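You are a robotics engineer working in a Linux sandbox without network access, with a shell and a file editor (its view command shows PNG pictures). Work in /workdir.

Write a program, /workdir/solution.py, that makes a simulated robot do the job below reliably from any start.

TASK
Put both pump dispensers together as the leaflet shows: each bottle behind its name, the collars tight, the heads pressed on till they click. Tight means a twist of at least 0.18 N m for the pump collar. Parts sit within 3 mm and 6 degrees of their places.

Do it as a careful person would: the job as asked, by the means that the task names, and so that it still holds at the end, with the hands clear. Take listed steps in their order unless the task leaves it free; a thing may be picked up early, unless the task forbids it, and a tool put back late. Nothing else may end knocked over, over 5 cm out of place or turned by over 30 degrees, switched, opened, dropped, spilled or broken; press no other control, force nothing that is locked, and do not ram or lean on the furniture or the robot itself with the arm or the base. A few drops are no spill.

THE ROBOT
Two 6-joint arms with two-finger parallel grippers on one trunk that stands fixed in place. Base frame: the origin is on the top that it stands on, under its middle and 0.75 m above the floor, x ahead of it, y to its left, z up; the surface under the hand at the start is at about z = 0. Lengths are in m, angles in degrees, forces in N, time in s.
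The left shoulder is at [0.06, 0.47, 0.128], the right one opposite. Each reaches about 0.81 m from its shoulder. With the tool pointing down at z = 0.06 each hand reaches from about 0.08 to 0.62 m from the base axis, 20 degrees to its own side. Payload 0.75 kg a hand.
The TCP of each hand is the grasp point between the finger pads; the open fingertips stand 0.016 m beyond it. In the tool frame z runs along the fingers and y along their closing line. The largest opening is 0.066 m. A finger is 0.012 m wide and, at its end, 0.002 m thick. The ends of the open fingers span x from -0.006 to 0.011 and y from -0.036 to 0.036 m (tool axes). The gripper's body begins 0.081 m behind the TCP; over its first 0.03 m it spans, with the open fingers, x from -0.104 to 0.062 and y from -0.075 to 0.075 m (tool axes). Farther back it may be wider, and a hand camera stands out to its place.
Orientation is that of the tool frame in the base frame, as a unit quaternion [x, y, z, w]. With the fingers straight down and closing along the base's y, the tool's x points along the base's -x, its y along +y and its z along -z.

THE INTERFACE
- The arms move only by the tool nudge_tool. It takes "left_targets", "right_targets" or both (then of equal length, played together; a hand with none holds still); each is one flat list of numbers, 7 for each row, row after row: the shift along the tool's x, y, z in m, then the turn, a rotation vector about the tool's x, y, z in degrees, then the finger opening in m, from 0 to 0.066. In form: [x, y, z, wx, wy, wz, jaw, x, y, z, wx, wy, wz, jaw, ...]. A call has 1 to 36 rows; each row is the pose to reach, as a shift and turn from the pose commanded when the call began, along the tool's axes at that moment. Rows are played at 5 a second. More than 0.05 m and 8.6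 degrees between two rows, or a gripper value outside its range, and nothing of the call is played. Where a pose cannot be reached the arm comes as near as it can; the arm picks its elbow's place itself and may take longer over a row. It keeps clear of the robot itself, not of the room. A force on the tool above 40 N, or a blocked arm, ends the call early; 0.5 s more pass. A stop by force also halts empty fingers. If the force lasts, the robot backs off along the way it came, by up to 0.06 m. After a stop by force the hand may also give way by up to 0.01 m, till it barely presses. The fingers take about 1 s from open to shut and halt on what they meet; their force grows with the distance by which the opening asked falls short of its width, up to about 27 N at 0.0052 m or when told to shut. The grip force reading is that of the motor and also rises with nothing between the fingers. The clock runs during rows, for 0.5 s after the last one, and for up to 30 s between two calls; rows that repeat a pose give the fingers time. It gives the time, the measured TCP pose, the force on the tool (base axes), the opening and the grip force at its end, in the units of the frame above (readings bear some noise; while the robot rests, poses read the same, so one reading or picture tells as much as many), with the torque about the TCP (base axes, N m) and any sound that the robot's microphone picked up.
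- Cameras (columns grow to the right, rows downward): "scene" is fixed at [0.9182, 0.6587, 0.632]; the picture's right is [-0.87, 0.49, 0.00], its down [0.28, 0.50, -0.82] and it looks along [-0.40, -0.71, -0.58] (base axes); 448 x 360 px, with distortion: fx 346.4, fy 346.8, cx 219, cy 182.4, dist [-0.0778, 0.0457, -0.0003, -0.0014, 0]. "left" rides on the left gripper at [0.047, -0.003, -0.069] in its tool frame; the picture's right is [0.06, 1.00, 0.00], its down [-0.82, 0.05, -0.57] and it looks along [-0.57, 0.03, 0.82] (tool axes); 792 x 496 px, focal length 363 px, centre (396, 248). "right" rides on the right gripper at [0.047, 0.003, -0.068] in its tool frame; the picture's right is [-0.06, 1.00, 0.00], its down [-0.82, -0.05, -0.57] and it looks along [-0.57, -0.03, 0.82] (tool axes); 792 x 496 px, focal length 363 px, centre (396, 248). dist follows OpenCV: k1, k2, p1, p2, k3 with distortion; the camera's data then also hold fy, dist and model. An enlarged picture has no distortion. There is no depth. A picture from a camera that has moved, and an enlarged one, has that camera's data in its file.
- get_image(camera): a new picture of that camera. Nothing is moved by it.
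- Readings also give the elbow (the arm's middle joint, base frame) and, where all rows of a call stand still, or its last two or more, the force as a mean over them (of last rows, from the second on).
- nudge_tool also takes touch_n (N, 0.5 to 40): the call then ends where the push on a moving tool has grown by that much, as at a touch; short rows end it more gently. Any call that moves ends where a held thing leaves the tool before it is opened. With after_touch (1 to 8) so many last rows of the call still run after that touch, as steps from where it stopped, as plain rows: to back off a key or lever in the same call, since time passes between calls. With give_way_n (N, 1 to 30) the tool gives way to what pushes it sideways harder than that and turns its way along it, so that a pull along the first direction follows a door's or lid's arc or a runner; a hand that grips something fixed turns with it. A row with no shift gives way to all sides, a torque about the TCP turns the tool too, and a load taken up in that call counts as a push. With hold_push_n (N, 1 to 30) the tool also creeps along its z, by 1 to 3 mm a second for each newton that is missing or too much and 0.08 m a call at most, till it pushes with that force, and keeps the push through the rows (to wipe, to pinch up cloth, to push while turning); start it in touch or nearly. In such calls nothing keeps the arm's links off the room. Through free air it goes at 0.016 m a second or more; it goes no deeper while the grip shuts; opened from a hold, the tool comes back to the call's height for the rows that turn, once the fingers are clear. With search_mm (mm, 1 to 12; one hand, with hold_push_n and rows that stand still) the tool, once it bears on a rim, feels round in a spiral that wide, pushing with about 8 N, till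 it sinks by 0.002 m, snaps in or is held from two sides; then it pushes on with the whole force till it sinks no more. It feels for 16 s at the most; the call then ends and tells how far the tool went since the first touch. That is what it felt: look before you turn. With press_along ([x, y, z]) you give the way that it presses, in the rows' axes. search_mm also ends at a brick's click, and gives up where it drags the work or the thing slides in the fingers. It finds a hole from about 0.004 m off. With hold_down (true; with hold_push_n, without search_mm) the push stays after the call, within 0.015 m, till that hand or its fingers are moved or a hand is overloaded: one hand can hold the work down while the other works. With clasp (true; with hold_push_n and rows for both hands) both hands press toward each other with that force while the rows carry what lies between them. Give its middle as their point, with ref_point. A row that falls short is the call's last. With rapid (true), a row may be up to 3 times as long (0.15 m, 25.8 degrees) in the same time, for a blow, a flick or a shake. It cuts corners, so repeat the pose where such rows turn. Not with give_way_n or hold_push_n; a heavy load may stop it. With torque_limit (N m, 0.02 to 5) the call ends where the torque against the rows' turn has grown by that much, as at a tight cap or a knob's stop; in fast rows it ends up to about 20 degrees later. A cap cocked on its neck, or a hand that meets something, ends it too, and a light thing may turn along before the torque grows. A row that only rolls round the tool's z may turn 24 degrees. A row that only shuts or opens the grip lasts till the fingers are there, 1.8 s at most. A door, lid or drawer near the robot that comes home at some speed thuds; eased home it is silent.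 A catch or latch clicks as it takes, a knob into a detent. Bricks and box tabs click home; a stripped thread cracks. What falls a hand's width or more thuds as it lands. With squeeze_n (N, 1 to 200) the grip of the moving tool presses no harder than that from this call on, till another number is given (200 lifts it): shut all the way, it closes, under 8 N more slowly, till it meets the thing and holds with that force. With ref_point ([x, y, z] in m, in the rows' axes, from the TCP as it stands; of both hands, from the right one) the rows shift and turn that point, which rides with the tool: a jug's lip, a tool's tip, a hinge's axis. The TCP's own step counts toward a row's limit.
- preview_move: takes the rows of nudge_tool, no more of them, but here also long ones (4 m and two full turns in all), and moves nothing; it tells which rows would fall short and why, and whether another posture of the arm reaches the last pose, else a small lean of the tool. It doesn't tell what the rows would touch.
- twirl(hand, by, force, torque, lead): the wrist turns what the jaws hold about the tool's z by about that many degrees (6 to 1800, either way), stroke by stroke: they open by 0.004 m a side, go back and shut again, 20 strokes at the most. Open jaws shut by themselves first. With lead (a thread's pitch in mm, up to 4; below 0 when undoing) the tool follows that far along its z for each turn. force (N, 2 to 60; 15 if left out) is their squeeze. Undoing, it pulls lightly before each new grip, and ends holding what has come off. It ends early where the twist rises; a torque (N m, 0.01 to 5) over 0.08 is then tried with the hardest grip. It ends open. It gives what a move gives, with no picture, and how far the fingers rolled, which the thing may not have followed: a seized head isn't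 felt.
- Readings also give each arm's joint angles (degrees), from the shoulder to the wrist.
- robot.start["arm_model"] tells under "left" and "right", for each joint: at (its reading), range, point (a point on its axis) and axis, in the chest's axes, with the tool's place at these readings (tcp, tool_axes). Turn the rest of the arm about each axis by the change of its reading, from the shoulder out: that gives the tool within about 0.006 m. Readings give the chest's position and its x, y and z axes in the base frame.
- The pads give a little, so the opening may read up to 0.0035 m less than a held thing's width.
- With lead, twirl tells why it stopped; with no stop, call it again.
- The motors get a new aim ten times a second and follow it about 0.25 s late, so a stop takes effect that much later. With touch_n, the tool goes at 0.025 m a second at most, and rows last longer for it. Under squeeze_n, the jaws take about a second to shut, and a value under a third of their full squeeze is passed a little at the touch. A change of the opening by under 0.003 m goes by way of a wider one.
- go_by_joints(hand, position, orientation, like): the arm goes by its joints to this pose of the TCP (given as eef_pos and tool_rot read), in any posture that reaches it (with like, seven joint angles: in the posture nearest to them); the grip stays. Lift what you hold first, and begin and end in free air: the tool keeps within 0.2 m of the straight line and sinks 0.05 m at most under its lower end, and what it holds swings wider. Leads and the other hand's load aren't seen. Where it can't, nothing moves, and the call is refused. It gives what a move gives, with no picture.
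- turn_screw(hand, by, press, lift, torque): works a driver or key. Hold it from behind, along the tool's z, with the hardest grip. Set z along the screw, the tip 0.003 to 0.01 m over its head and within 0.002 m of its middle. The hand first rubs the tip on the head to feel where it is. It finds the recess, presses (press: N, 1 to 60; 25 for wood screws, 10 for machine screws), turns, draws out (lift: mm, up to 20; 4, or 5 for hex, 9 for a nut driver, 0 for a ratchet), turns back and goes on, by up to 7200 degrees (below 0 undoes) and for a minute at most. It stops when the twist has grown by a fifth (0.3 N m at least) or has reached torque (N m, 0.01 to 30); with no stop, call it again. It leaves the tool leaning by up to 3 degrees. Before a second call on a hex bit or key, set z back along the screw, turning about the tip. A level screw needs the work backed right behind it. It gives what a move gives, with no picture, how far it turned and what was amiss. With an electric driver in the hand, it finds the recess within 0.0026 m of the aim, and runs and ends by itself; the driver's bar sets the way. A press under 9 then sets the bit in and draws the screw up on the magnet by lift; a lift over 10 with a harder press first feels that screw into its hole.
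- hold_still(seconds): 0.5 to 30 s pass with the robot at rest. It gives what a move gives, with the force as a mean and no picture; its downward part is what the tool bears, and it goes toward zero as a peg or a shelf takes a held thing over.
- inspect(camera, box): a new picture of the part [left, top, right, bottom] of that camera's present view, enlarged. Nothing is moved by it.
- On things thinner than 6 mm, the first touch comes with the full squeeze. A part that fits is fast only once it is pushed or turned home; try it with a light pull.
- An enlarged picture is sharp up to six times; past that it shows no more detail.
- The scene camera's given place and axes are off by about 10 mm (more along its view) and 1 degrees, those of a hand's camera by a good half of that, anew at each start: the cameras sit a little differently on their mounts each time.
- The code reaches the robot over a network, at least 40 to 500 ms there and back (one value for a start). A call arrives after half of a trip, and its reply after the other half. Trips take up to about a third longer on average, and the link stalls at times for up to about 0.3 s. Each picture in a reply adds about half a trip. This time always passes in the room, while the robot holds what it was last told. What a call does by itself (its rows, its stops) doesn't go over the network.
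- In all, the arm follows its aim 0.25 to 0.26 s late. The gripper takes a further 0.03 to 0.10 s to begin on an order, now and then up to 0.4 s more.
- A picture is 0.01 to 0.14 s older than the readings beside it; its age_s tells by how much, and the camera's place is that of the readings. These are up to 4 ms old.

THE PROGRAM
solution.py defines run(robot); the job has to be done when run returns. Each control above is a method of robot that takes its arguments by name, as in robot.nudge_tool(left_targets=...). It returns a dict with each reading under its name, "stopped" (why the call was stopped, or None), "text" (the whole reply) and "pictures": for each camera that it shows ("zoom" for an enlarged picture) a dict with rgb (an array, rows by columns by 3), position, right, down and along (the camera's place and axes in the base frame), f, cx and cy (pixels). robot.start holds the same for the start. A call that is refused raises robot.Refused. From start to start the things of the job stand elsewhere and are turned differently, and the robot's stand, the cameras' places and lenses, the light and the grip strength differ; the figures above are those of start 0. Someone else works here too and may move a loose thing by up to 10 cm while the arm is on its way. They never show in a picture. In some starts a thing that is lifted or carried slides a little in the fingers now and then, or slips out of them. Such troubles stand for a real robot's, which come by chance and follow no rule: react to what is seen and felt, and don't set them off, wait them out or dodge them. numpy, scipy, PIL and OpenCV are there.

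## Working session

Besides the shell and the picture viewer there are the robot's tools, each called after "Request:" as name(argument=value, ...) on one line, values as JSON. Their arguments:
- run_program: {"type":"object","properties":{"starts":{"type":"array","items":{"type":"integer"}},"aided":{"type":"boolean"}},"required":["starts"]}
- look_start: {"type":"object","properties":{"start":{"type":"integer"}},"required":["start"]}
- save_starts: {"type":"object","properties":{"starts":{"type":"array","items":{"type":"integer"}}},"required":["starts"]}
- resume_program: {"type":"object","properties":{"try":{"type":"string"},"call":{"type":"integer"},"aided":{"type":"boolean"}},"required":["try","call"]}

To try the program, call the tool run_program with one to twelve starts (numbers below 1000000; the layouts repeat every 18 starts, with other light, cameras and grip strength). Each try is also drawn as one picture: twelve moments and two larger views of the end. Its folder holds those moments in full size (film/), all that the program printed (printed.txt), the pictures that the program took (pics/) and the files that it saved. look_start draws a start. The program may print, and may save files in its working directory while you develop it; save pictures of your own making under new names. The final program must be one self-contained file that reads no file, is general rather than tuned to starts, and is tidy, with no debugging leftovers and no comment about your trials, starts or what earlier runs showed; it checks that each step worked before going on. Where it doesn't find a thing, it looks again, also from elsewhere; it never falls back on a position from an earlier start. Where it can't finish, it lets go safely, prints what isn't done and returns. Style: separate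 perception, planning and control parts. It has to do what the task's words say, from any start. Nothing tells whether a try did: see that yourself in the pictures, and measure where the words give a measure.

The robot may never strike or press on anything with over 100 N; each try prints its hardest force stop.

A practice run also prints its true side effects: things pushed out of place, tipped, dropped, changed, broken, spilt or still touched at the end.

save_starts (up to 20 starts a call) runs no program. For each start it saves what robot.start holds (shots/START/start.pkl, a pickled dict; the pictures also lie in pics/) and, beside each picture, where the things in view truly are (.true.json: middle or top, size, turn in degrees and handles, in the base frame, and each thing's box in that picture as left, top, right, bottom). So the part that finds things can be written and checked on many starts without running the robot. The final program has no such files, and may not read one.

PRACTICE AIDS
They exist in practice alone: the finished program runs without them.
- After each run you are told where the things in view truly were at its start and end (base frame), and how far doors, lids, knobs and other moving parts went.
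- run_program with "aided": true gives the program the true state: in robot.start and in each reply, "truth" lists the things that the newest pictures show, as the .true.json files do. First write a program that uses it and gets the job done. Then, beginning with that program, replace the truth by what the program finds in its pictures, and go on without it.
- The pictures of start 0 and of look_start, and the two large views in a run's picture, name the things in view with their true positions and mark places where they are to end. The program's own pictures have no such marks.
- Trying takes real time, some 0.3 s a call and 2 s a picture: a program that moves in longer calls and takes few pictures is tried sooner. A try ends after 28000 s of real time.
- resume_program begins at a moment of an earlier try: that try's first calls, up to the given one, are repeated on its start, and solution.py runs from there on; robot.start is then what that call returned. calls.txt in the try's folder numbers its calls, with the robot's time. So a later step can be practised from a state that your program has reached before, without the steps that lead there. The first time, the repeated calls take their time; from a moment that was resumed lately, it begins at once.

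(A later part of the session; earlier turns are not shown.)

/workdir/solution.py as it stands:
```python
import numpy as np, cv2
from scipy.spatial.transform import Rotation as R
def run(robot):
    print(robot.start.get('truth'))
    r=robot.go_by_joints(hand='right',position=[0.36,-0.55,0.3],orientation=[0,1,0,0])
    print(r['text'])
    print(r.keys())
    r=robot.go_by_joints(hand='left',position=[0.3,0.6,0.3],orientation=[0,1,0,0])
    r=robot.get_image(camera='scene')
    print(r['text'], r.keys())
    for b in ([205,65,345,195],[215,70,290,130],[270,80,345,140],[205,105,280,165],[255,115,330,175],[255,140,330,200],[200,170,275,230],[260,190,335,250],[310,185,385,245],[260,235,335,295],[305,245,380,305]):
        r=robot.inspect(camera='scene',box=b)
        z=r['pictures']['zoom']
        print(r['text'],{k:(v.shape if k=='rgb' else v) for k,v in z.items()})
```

Request:
run_program(starts=[10], aided=true)

```text
start 10: the program ran to its end; ended at 9 s after 14 calls; force stops 1, the hardest at 40 N; side effects: none; picture: runs/002_start10/film.png
truly, at the start (base frame, m): dispenser holder middle [0.506, -0.009, 0.019], turned 76.0 degrees; soap bottle middle [0.436, -0.311, 0.06], turned 88.0 degrees; neck seal middle [0.431, -0.21, 0.013], turned -92.0 degrees; pump barrel middle [0.521, -0.314, 0.062], turned -92.0 degrees; valve ball middle [0.501, -0.213, 0.027], turned -92.0 degrees; pump spring middle [0.576, -0.216, 0.021], turned -92.0 degrees; pump piston middle [0.591, -0.317, 0.03], turned -92.0 degrees; hand rub bottle middle [0.437, 0.296, 0.06], turned 98.0 degrees; neck seal middle [0.441, 0.195, 0.013], turned -82.0 degrees; pump barrel middle [0.522, 0.307, 0.062], turned -82.0 degrees; valve ball middle [0.511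, 0.205, 0.027], turned -82.0 degrees; pump spring middle [0.585, 0.215, 0.021], turned -82.0 degrees; pump piston middle [0.591, 0.317, 0.03], turned -82.0 degrees; pump collar middle [0.657, -0.22, 0.022], turned -92.0 degrees; pump head middle [0.665, -0.32, 0.019], turned 88.0 degrees; pump collar middle [0.666, 0.226, 0.022], turned -82.0 degrees
truly, at the end (base frame, m): dispenser holder middle [0.506, -0.009, 0.019], turned 76.0 degrees; soap bottle middle [0.436, -0.311, 0.06], turned 88.0 degrees; neck seal middle [0.431, -0.21, 0.013], turned -92.0 degrees; pump barrel middle [0.521, -0.314, 0.062], turned -92.0 degrees; valve ball middle [0.501, -0.213, 0.027], turned -92.0 degrees; pump spring middle [0.576, -0.216, 0.021], turned -92.0 degrees; pump piston middle [0.591, -0.317, 0.03], turned -92.0 degrees; hand rub bottle middle [0.437, 0.296, 0.06], turned 98.0 degrees; neck seal middle [0.441, 0.195, 0.013], turned -82.0 degrees; pump barrel middle [0.522, 0.307, 0.062], turned -82.0 degrees; valve ball middle [0.511, 0.205, 0.027], turned -82.0 degrees; pump spring middle [0.585, 0.215, 0.021], turned -82.0 degrees; pump piston middle [0.591, 0.317, 0.03], turned -82.0 degrees; pump collar middle [0.657, -0.22, 0.022], turned -92.0 degrees; pump head middle [0.665, -0.32, 0.019], turned 88.0 degrees; pump collar middle [0.666, 0.226, 0.022], turned -82.0 degrees
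997.8, 'cx': -298.1, 'cy': 605.6, 'age_s': 0.103, 'rgb': (358, 448, 3)}
5.93 times; it has an f, cx and cy of its own {'position': array([1.1909, 0.3563, 0.6486]), 'right': array([-0.5338,  0.8456,  0.    ]), 'down': array([ 0.4986,  0.3148, -0.8077]), 'along': array([-0.683 , -0.4311, -0.5897]), 'f': 2034.3, 'cx': 83.5, 'cy': 461.1, 'age_s': 0.098, 'rgb': (358, 448, 3)}
5.87 times; it has an f, cx and cy of its own {'position': array([1.1909, 0.3563, 0.6486]), 'right': array([-0.5338,  0.8456,  0.    ]), 'down': array([ 0.4986,  0.3148, -0.8077]), 'along': array([-0.683 , -0.4311, -0.5897]), 'f': 2015.7, 'cx': -211.9, 'cy': 400.6, 'age_s': 0.092, 'rgb': (358, 448, 3)}
5.89 times; it has an f, cx and cy of its own {'position': array([1.1909, 0.3563, 0.6486]), 'right': array([-0.5338,  0.8456,  0.    ]), 'down': array([ 0.4986,  0.3148, -0.8077]), 'along': array([-0.683 , -0.4311, -0.5897]), 'f': 2022.4, 'cx': -212.6, 'cy': 252.8, 'age_s': 0.11, 'rgb': (358, 448, 3)}
5.95 times; it has an f, cx and cy of its own {'position': array([1.1909, 0.3563, 0.6486]), 'right': array([-0.5338,  0.8456,  0.    ]), 'down': array([ 0.4986,  0.3148, -0.8077]), 'along': array([-0.683 , -0.4311, -0.5897]), 'f': 2043.0, 'cx': 113.3, 'cy': 74.1, 'age_s': 0.115, 'rgb': (358, 448, 3)}
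5.86 times; it has an f, cx and cy of its own {'position': array([1.1909, 0.3563, 0.6486]), 'right': array([-0.5338,  0.8456,  0.    ]), 'down': array([ 0.4986,  0.3148, -0.8077]), 'along': array([-0.683 , -0.4311, -0.5897]), 'f': 2013.4, 'cx': -241.1, 'cy': -43.6, 'age_s': 0.113, 'rgb': (358, 448, 3)}
5.76 times; it has an f, cx and cy of its own {'position': array([1.1909, 0.3563, 0.6486]), 'right': array([-0.5338,  0.8456,  0.    ]), 'down': array([ 0.4986,  0.3148, -0.8077]), 'along': array([-0.683 , -0.4311, -0.5897]), 'f': 1976.0, 'cx': -527.4, 'cy': -12.1, 'age_s': 0.098, 'rgb': (358, 448, 3)}
5.81 times; it has an f, cx and cy of its own {'position': array([1.1909, 0.3563, 0.6486]), 'right': array([-0.5338,  0.8456,  0.    ]), 'down': array([ 0.4986,  0.3148, -0.8077]), 'along': array([-0.683 , -0.4311, -0.5897]), 'f': 1995.0, 'cx': -238.8, 'cy': -306.6, 'age_s': 0.116, 'rgb': (358, 448, 3)}
5.72 times; it has an f, cx and cy of its own {'position': array([1.1909, 0.3563, 0.6486]), 'right': array([-0.5338,  0.8456,  0.    ]), 'down': array([ 0.4986,  0.3148, -0.8077]), 'along': array([-0.683 , -0.4311, -0.5897]), 'f': 1963.1, 'cx': -496.3, 'cy': -360.1, 'age_s': 0.11, 'rgb': (358, 448, 3)}
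```

```bash
cd /workdir; ls runs runs/002_start10 runs/002_start10/*/; cat runs/002_start10/calls.txt; sed -n 2,30p runs/002_start10/printed.txt | cut -c1-400; python3 - <<'E'
import cv2,glob,numpy as np
fs=sorted(glob.glob('runs/002_start10/pics/*zoom*.png'))
ims=[cv2.resize(cv2.imread(f),(672,537),interpolation=cv2.INTER_CUBIC) for f in fs]
cv2.imwrite('/tmp/a.png',np.vstack([np.hstack(ims[0:3]),np.hstack(ims[3:6])]))
ims.append(ims[0]*0)
cv2.imwrite('/tmp/b.png',np.vstack([np.hstack(ims[6:9]),np.hstack(ims[9:12])]))
E
```

```text
runs:
002_start10

runs/002_start10:
calls.txt
film
film.png
pics
printed.txt
solution.py

runs/002_start10/film/:
00_0s.png
01_0s.png
02_0s.png
03_5s.png
04_5s.png
05_5s.png
06_5s.png
07_5s.png
08_5s.png
09_9s.png
10_9s.png
11_9s.png

runs/002_start10/pics/:
000_left.json
000_left.png
000_right.json
000_right.png
000_scene.json
000_scene.png
003_scene.json
003_scene.png
004_zoom.json
004_zoom.png
005_zoom.json
005_zoom.png
006_zoom.json
006_zoom.png
007_zoom.json
007_zoom.png
008_zoom.json
008_zoom.png
009_zoom.json
009_zoom.png
010_zoom.json
010_zoom.png
011_zoom.json
011_zoom.png
012_zoom.json
012_zoom.png
013_zoom.json
013_zoom.png
014_zoom.json
014_zoom.png
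1 2.3 s go_by_joints
2 4.9 s go_by_joints
3 5.1 s get_image
4 5.5 s inspect
5 5.8 s inspect
6 6.2 s inspect
7 6.5 s inspect
8 6.9 s inspect
9 7.2 s inspect
10 7.6 s inspect
11 8.0 s inspect
12 8.4 s inspect
13 8.7 s inspect
14 9.1 s inspect
clock: 2.3
left_eef_pos: [0.3203, 0.1479, 0.2172]
left_tool_rot: [0.003, 1.0, 0.006, -0.007]
left_ft_force: [0.5, -2.1, 0.3]
left_wrist_torque: [0.09, -0.01, 0.02]
left_finger_gap: 0.066
left_gripper_force: 0.0
left_joint angles: [51.0, 11.4, 0.0, 77.3, 0.2, 92.3, 50.6]
left_elbow: [0.134, 0.3791, 0.41]
right_eef_pos: [0.3769, -0.5246, 0.2921]
right_tool_rot: [-0.01, 1.0, 0.004, -0.008]
right_ft_force: [-6.7, 0.4, -4.2]
right_wrist_torque: [0.08, 0.1, 0.07]
right_finger_gap: 0.066
right_gripper_force: 0.0
right_joint angles: [-10.0, -5.4, 0.0, 84.0, 0.3, 102.4, -11.1]
right_elbow: [0.0909, -0.4748, 0.432]
chest position: [0.0002, -0.0, 0.128]
chest axes: [[1.0, -0.0001, 0.0], [0.0001, 1.0, 0.0], [0.0, 0.0, 1.0]]
stops so far: 1, the hardest at 40 N
stopped (right hand): the force on the tool passed its limit at 40 N (the readings are from after the stop); the commanded pose is now the measured one
dict_keys(['stopped', 'text', 'clock', 'left_eef_pos', 'left_tool_rot', 'left_ft_force', 'left_wrist_torque', 'left_finger_gap', 'left_gripper_force', 'left_joint angles', 'left_elbow', 'right_eef_pos', 'right_tool_rot', 'right_ft_force', 'right_wrist_torque', 'right_finger_gap', 'right_gripper_force', 'right_joint angles', 'right_elbow', 'chest position', 'chest axes', 'stops so far', 'stopped (r
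taken dict_keys(['stopped', 'text', 'taken', 'truth', 'pictures'])
2.71 times; it has an f, cx and cy of its own {'position': array([1.1909, 0.3563, 0.6486]), 'right': array([-0.5338,  0.8456,  0.    ]), 'down': array([ 0.4986,  0.3148, -0.8077]), 'along': array([-0.683 , -0.4311, -0.5897]), 'f': 930.8, 'cx': 68.8, 'cy': 323.7, 'age_s': 0.101, 'rgb': (358, 448, 3)}
5.87 times; it has an f, cx and cy of its own {'position': array([1.1909, 0.3563, 0.6486]), 'right': array([-0.5338,  0.8456,  0.    ]), 'down': array([ 0.4986,  0.3148, -0.8077]), 'along': array([-0.683 , -0.4311, -0.5897]), 'f': 2014.5, 'cx': 24.7, 'cy': 666.3, 'age_s': 0.098, 'rgb': (358, 448, 3)}
5.82 times; it has an f, cx and cy of its own {'position': array([1.1909, 0.3563, 0.6486]), 'right': array([-0.5338,  0.8456,  0.    ]), 'down': array([ 0.4986,  0.3148, -0.8077]), 'along': array([-0.683 , -0.4311, -0.5897]), 'f': 1997.8, 'cx': -298.1, 'cy': 605.6, 'age_s': 0.103, 'rgb': (358, 448, 3)}
5.93 times; it has an f, cx and cy of its own {'position': array([1.1909, 0.3563, 0.6486]), 'right': array([-0.5338,  0.8456,  0.    ]), 'down': array([ 0.4986,  0.3148, -0.8077]), 'along': array([-0.683 , -0.4311, -0.5897]), 'f': 2034.3, 'cx': 83.5, 'cy': 461.1, 'age_s': 0.098, 'rgb': (358, 448, 3)}
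5.87 times; it has an f, cx and cy of its own {'position': array([1.1909, 0.3563, 0.6486]), 'right': array([-0.5338,  0.8456,  0.    ]), 'down': array([ 0.4986,  0.3148, -0.8077]), 'along': array([-0.683 , -0.4311, -0.5897]), 'f': 2015.7, 'cx': -211.9, 'cy': 400.6, 'age_s': 0.092, 'rgb': (358, 448, 3)}
5.89 times; it has an f, cx and cy of its own {'position': array([1.1909, 0.3563, 0.6486]), 'right': array([-0.5338,  0.8456,  0.    ]), 'down': array([ 0.4986,  0.3148, -0.8077]), 'along': array([-0.683 , -0.4311, -0.5897]), 'f': 2022.4, 'cx': -212.6, 'cy': 252.8, 'age_s': 0.11, 'rgb': (358, 448, 3)}
```

View /tmp/a.png

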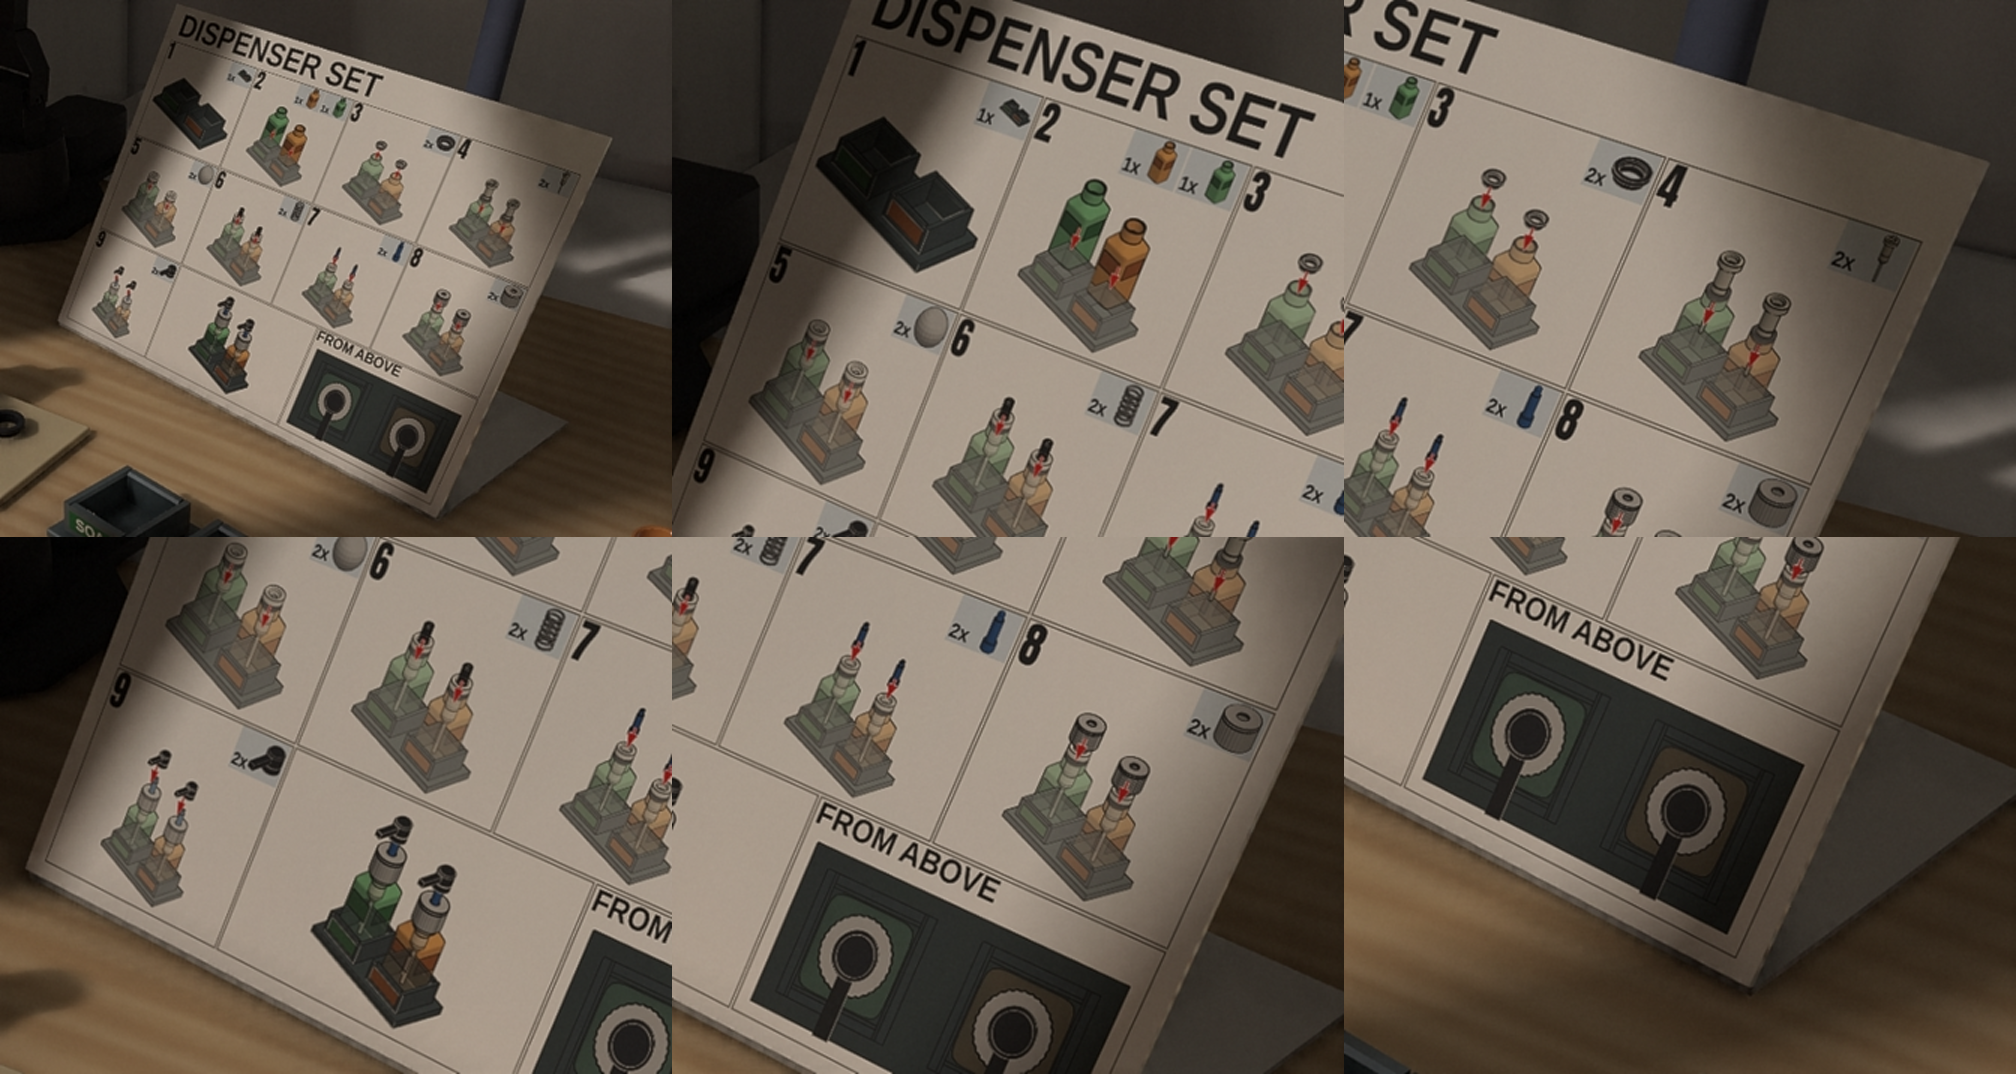

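View /tmp/b.png

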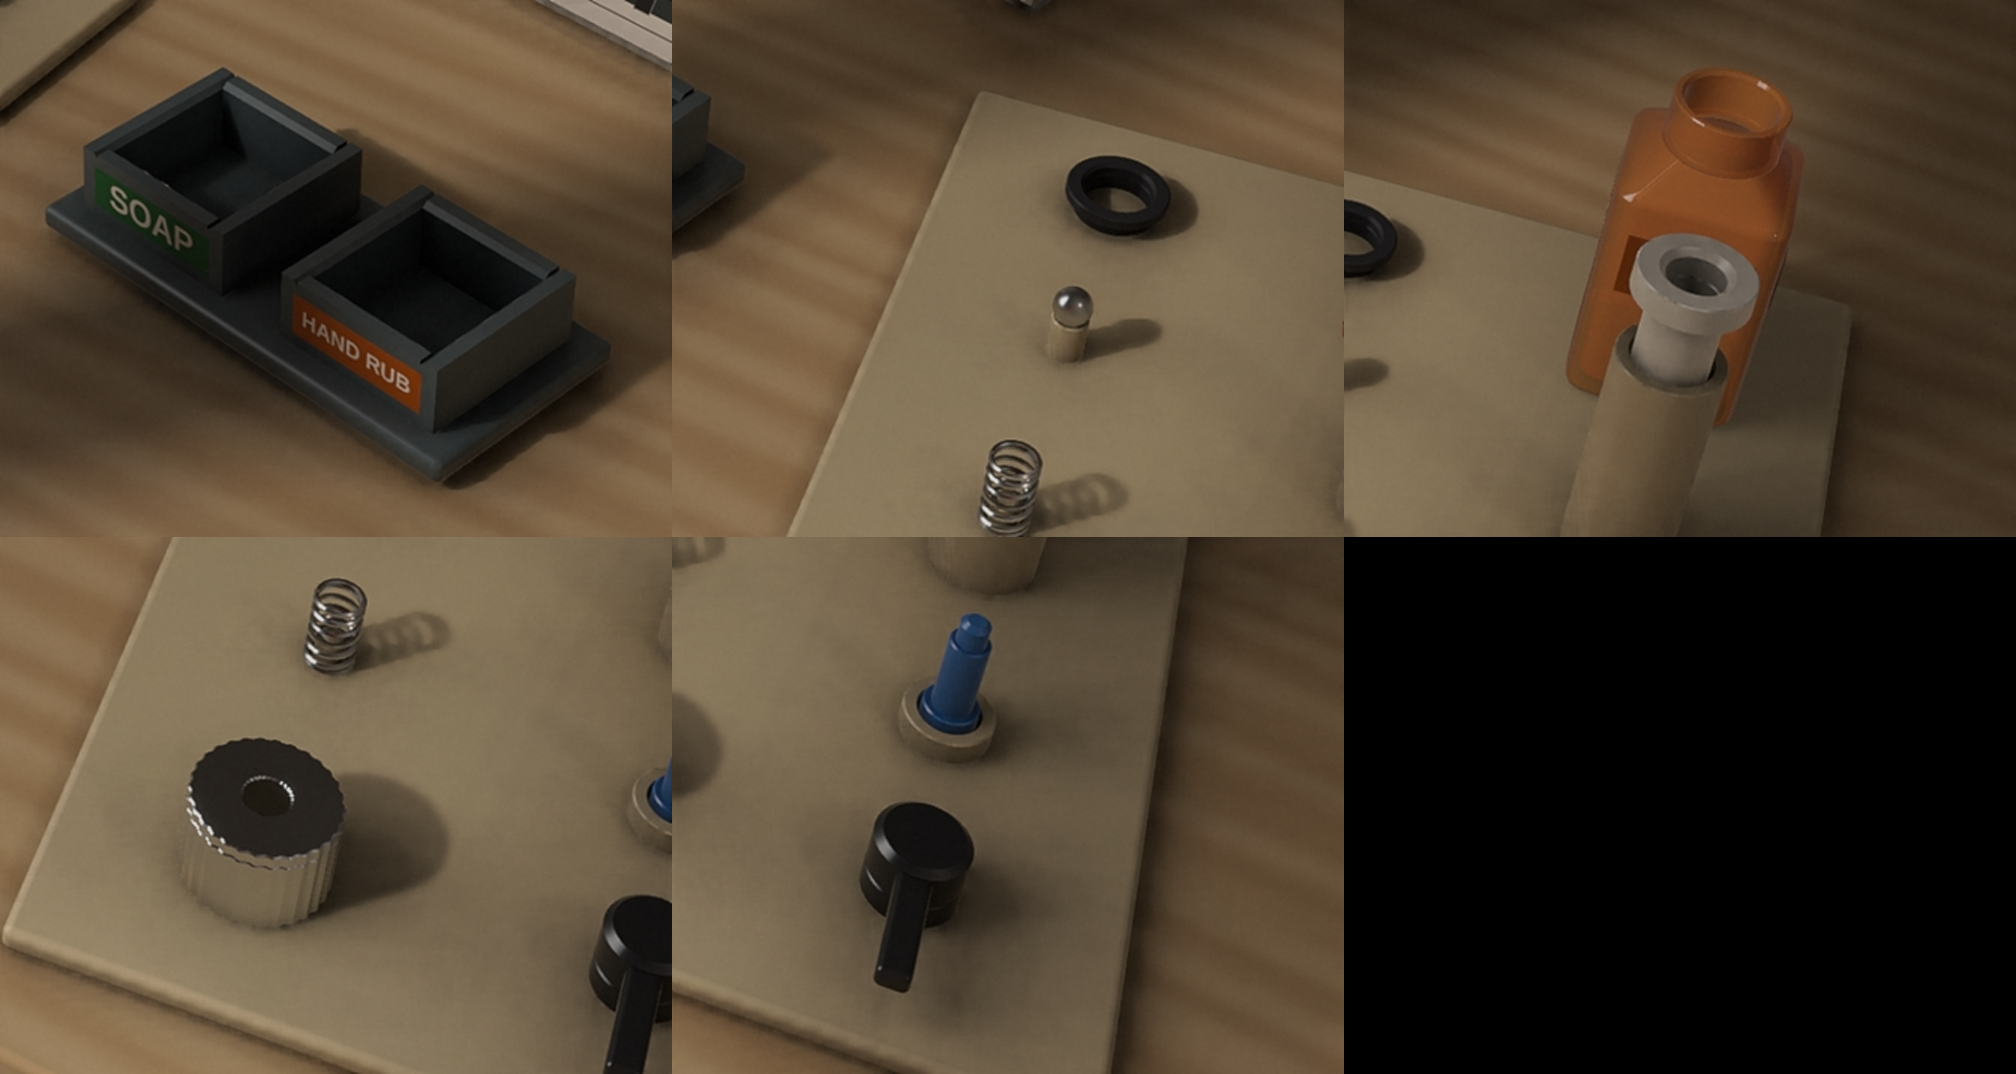

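View /workdir/runs/002_start10/film.png

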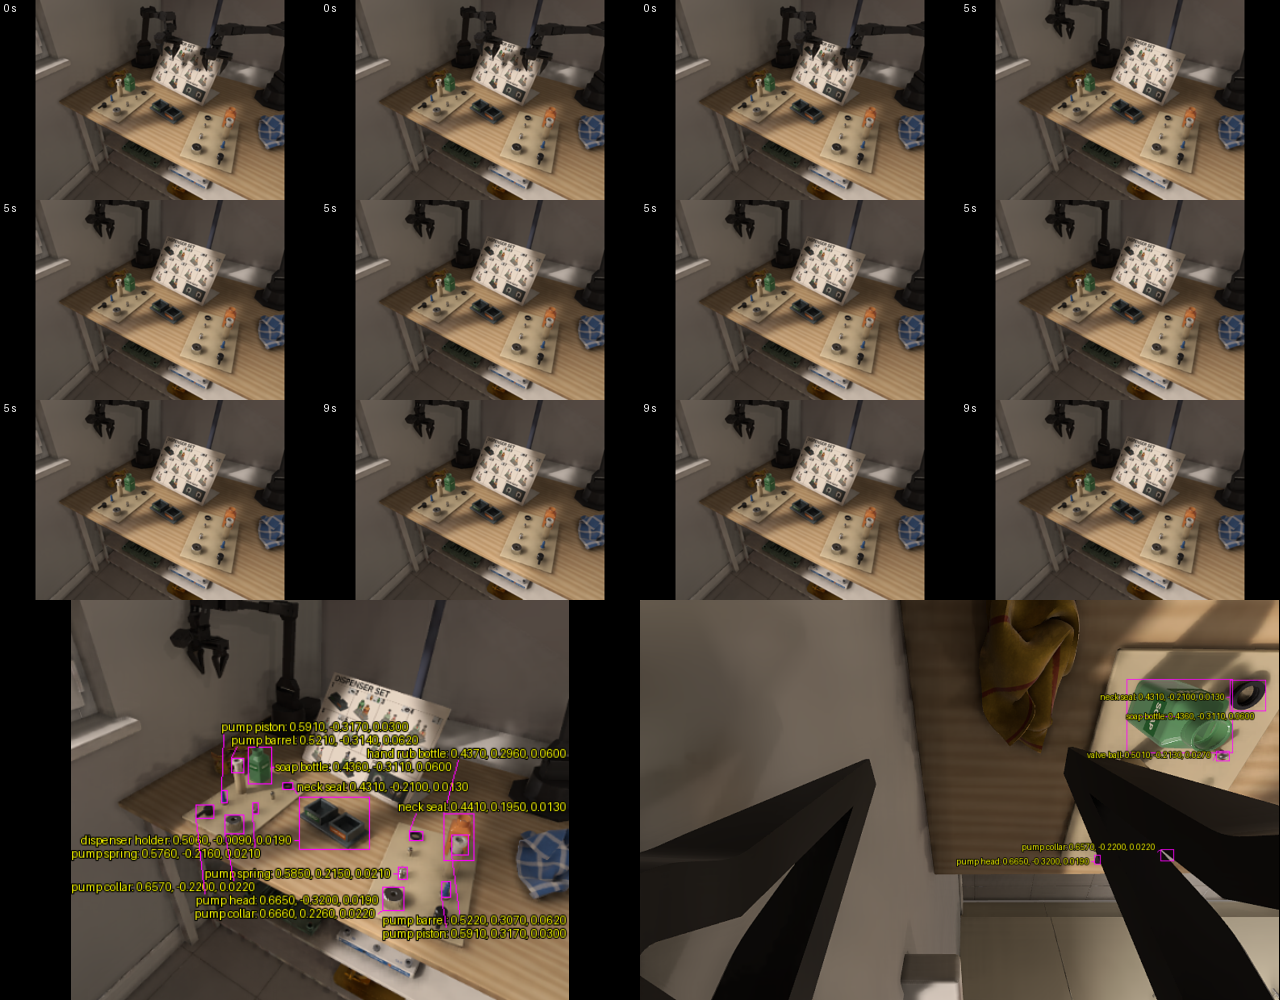

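```bash
mkdir -p /workdir/dev; cd /workdir
cat > dev/base.py <<'E'
import time, pickle
import numpy as np, cv2
from scipy.spatial.transform import Rotation as Rot
np.set_printoptions(precision=4, suppress=True, linewidth=160)
SH={'left':np.array([0.06,0.47,0.128]),'right':np.array([0.06,-0.47,0.128])}
def tool_R(head, tilt):
    return (Rot.from_euler('z',head,degrees=True)*Rot.from_euler('y',180-tilt,degrees=True)).as_matrix()
def radial(hand,p):
    d=np.array(p)[:2]-SH[hand][:2]; return np.degrees(np.arctan2(d[1],d[0]))
def rv(R): return Rot.from_matrix(R).as_rotvec(degrees=True)
LOG=[]
class Arm:
    def __init__(s,robot,hand):
        s.r=robot; s.h=hand; s.take(robot.start); s.cp=s.p.copy(); s.cR=s.R.copy(); s.jaw=s.gap
    def take(s,r):
        s.last=r
        s.p=np.array(r[s.h+'_eef_pos']); s.R=Rot.from_quat(r[s.h+'_tool_rot']).as_matrix(); s.gap=r[s.h+'_finger_gap']
        s.f=np.array(r[s.h+'_ft_force']); s.q=np.array(r[s.h+'_joint angles']); s.tq=np.array(r[s.h+'_wrist_torque'])
        if 'commanded pose is now' in r['text']: s.cp=s.p.copy(); s.cR=s.R.copy()
    def extra(s):
        return [l for l in s.last['text'].split('\n') if not l.startswith(('left_','right_','chest','clock','stops so far'))]
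    def joints(s,p,R):
        r=s.r.go_by_joints(hand=s.h,position=list(map(float,p)),orientation=list(map(float,Rot.from_matrix(R).as_quat())))
        s.cp=np.array(p,float); s.cR=R.copy(); s.take(r); return r
    def move(s,p=None,R=None,jaw=None,step=0.03,turn=6,hold=0,**kw):
        p=s.cp if p is None else np.array(p,float); R=s.cR if R is None else R
        if jaw is not None: s.jaw=jaw
        d=s.cR.T@(p-s.cp); w=rv(s.cR.T@R)
        n=int(min(36-hold,max(1,np.ceil(np.linalg.norm(d)/step),np.ceil(np.linalg.norm(w)/turn))))
        rows=[]
        for i in list(range(1,n+1))+[n]*hold: rows+=list(d*i/n)+list(w*i/n)+[s.jaw]
        r=s.r.nudge_tool(**{s.h+'_targets':[float(x) for x in rows]},**kw)
        s.cp=p.copy(); s.cR=R.copy(); s.take(r)
        if s.extra(): print('   >>',s.extra())
        return r
    def settle(s,p,R,n=3,**kw):
        s.move(np.array(p)+(s.cp-s.p)*[0,0,1],R,**kw)
        for i in range(n):
            e=p-s.p
            s.move(s.cp+e,R@s.R.T@s.cR)
    def say(s,tag=''):
        print(tag,s.h,'t',s.last['clock'],'p',s.p,'err',np.round((s.p-s.cp)*1000,1),'rot',np.round(rv(s.R@s.cR.T),2),'f',s.f,'tq',s.tq,'gap',s.gap,s.last[s.h+'_gripper_force'],'q',s.q[[0,1,3,4,5,6]])
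def things(r,name): return [t for t in r.get('truth',[]) if name in t['name']]
E
cat > dev/e1.py <<'E'
def run(robot):
    print(robot.start['truth'])
    a=Arm(robot,'right'); b=Arm(robot,'left')
    a.say('start')
    t=time.time()
    r=b.move(b.cp+[0.05,0.15,0.03]); print(time.time()-t, list(r.keys()), r['pictures'].keys(), type(r['pictures'])); b.say()
    print(r['text'])
    p=np.array([0.47,-0.06,0.16]); R=tool_R(radial('right',p),30)
    t=time.time(); a.joints(p,R); a.say('joints'); print(time.time()-t)
    a.move(); a.say('null')
    a.move(hold=5); a.say('null5')
    for ax in range(3):
        for sg in (1,-1):
            for i in range(10):
                d=np.zeros(3); d[ax]=sg*0.001
                t=time.time(); a.move(a.cp+d); a.say(f'ax{ax} {sg} {time.time()-t:.2f}')
E
cat dev/base.py dev/e1.py > solution.py
```

```text
(no output)
```

Request:
run_program(starts=[10], aided=true)

```text
start 10: the program ran to its end; ended at 64 s after 64 calls; force stops 0; side effects: none; picture: runs/003_start10/film.png
truly, at the start (base frame, m): dispenser holder middle [0.506, -0.009, 0.019], turned 76.0 degrees; soap bottle middle [0.436, -0.311, 0.06], turned 88.0 degrees; neck seal middle [0.431, -0.21, 0.013], turned -92.0 degrees; pump barrel middle [0.521, -0.314, 0.062], turned -92.0 degrees; valve ball middle [0.501, -0.213, 0.027], turned -92.0 degrees; pump spring middle [0.576, -0.216, 0.021], turned -92.0 degrees; pump piston middle [0.591, -0.317, 0.03], turned -92.0 degrees; hand rub bottle middle [0.437, 0.296, 0.06], turned 98.0 degrees; neck seal middle [0.441, 0.195, 0.013], turned -82.0 degrees; pump barrel middle [0.522, 0.307, 0.062], turned -82.0 degrees; valve ball middle [0.511, 0.205, 0.027], turned -82.0 degrees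; pump spring middle [0.585, 0.215, 0.021], turned -82.0 degrees; pump piston middle [0.591, 0.317, 0.03], turned -82.0 degrees; pump collar middle [0.657, -0.22, 0.022], turned -92.0 degrees; pump head middle [0.665, -0.32, 0.019], turned 88.0 degrees; pump collar middle [0.666, 0.226, 0.022], turned -82.0 degrees
truly, at the end (base frame, m): dispenser holder middle [0.506, -0.009, 0.019], turned 76.0 degrees; soap bottle middle [0.436, -0.311, 0.06], turned 88.0 degrees; neck seal middle [0.431, -0.21, 0.013], turned -92.0 degrees; pump barrel middle [0.521, -0.314, 0.062], turned -92.0 degrees; pump spring middle [0.576, -0.216, 0.021], turned -92.0 degrees; pump piston middle [0.591, -0.317, 0.03], turned -92.0 degrees; hand rub bottle middle [0.437, 0.296, 0.06], turned 98.0 degrees; neck seal middle [0.441, 0.195, 0.013], turned -82.0 degrees; pump barrel middle [0.522, 0.307, 0.062], turned -82.0 degrees; valve ball middle [0.511, 0.205, 0.027], turned -82.0 degrees; pump spring middle [0.585, 0.215, 0.021], turned -82.0 degrees; pump piston middle [0.591, 0.317, 0.03], turned -82.0 degrees; pump collar middle [0.657, -0.22, 0.022], turned -92.0 degrees; pump head middle [0.665, -0.32, 0.019], turned 88.0 degrees; pump collar middle [0.666, 0.226, 0.022], turned -82.0 degrees; pump head middle [0.664, 0.327, 0.019], turned 98.0 degrees
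.1 -25.2] rot [-2.06  2.25 -0.12] f [ 0.2  0.7 -3.4] tq [ 0.08 -0.06  0.01] gap 0.066 0.1 q [45.1 27.2 71.7  0.1 54.2  0.2]
   >> ["right joints allow a turn about the tool's z of: [170.0, -170.0]"]
ax2 -1 0.95 right t 55.9 p [ 0.4673 -0.0613  0.1441] err [ -2.7  -1.3 -23.9] rot [-2.06  2.25 -0.12] f [ 4.1  4.7 -1. ] tq [-0.11  0.1  -0.03] gap 0.066 0.1 q [45.1 27.1 71.6  0.1 54.2  0.2]
   >> ["right joints allow a turn about the tool's z of: [170.0, -170.0]"]
ax2 -1 0.96 right t 56.8 p [ 0.4675 -0.0611  0.1445] err [ -2.5  -1.1 -22.5] rot [-1.86  2.06 -0.07] f [ 4.1  5.2 -0.4] tq [-0.12  0.11  0.  ] gap 0.066 0.0 q [45.1 27.1 71.6  0.1 54.1  0.2]
   >> ["right joints allow a turn about the tool's z of: [170.0, -170.0]"]
ax2 -1 0.96 right t 57.8 p [ 0.4681 -0.0607  0.145 ] err [ -1.9  -0.7 -21. ] rot [-1.72  2.   -0.05] f [ 6.5  5.5 -1. ] tq [-0.11  0.13 -0.04] gap 0.066 0.2 q [45.1 27.1 71.7  0.1 53.9  0.2]
   >> ["right joints allow a turn about the tool's z of: [170.0, -170.0]"]
ax2 -1 1.61 right t 58.8 p [ 0.4682 -0.0606  0.1452] err [ -1.8  -0.6 -19.8] rot [-1.72  2.   -0.05] f [4.3 3.6 0. ] tq [-0.12  0.11 -0.05] gap 0.066 0.1 q [45.1 27.1 71.7  0.1 53.9  0.2]
   >> ["right joints allow a turn about the tool's z of: [170.0, -170.0]"]
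ax2 -1 0.96 right t 59.8 p [ 0.4685 -0.0604  0.1455] err [ -1.5  -0.4 -18.5] rot [-1.6   1.81 -0.18] f [3.7 3.7 0.2] tq [-0.14  0.09 -0.06] gap 0.066 0.0 q [45.1 27.1 71.7  0.1 53.8  0.1]
   >> ["right joints allow a turn about the tool's z of: [170.0, -170.0]"]
ax2 -1 1.00 right t 60.7 p [ 0.469  -0.0599  0.1457] err [ -1.    0.1 -17.3] rot [-1.45  1.72 -0.12] f [6.2 5.6 0.4] tq [-0.08  0.06  0.02] gap 0.066 0.1 q [45.1 27.  71.7  0.1 53.4  0.1]
   >> ["right joints allow a turn about the tool's z of: [170.0, -170.0]"]
ax2 -1 0.88 right t 61.6 p [ 0.4687 -0.0602  0.1446] err [ -1.3  -0.2 -17.4] rot [-1.45  1.72 -0.12] f [5.8 6.1 1.6] tq [-0.11  0.09 -0.01] gap 0.066 0.1 q [45.1 27.  72.   0.1 53.2  0.1]
   >> ["right joints allow a turn about the tool's z of: [170.0, -170.0]"]
ax2 -1 0.95 right t 62.6 p [ 0.4684 -0.0605  0.1432] err [ -1.6  -0.5 -17.8] rot [-1.45  1.72 -0.12] f [5.8 5.7 1.3] tq [-0.07  0.04 -0.03] gap 0.066 0.0 q [45.1 27.  72.3  0.1 53.   0.1]
   >> ["right joints allow a turn about the tool's z of: [170.0, -170.0]"]
ax2 -1 0.90 right t 63.5 p [ 0.4684 -0.0605  0.1432] err [ -1.6  -0.5 -16.8] rot [-1.45  1.72 -0.12] f [3.8 3.8 0.6] tq [-0.08  0.1  -0.01] gap 0.066 0.1 q [45.1 27.  72.3  0.1 52.9  0.1]
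```

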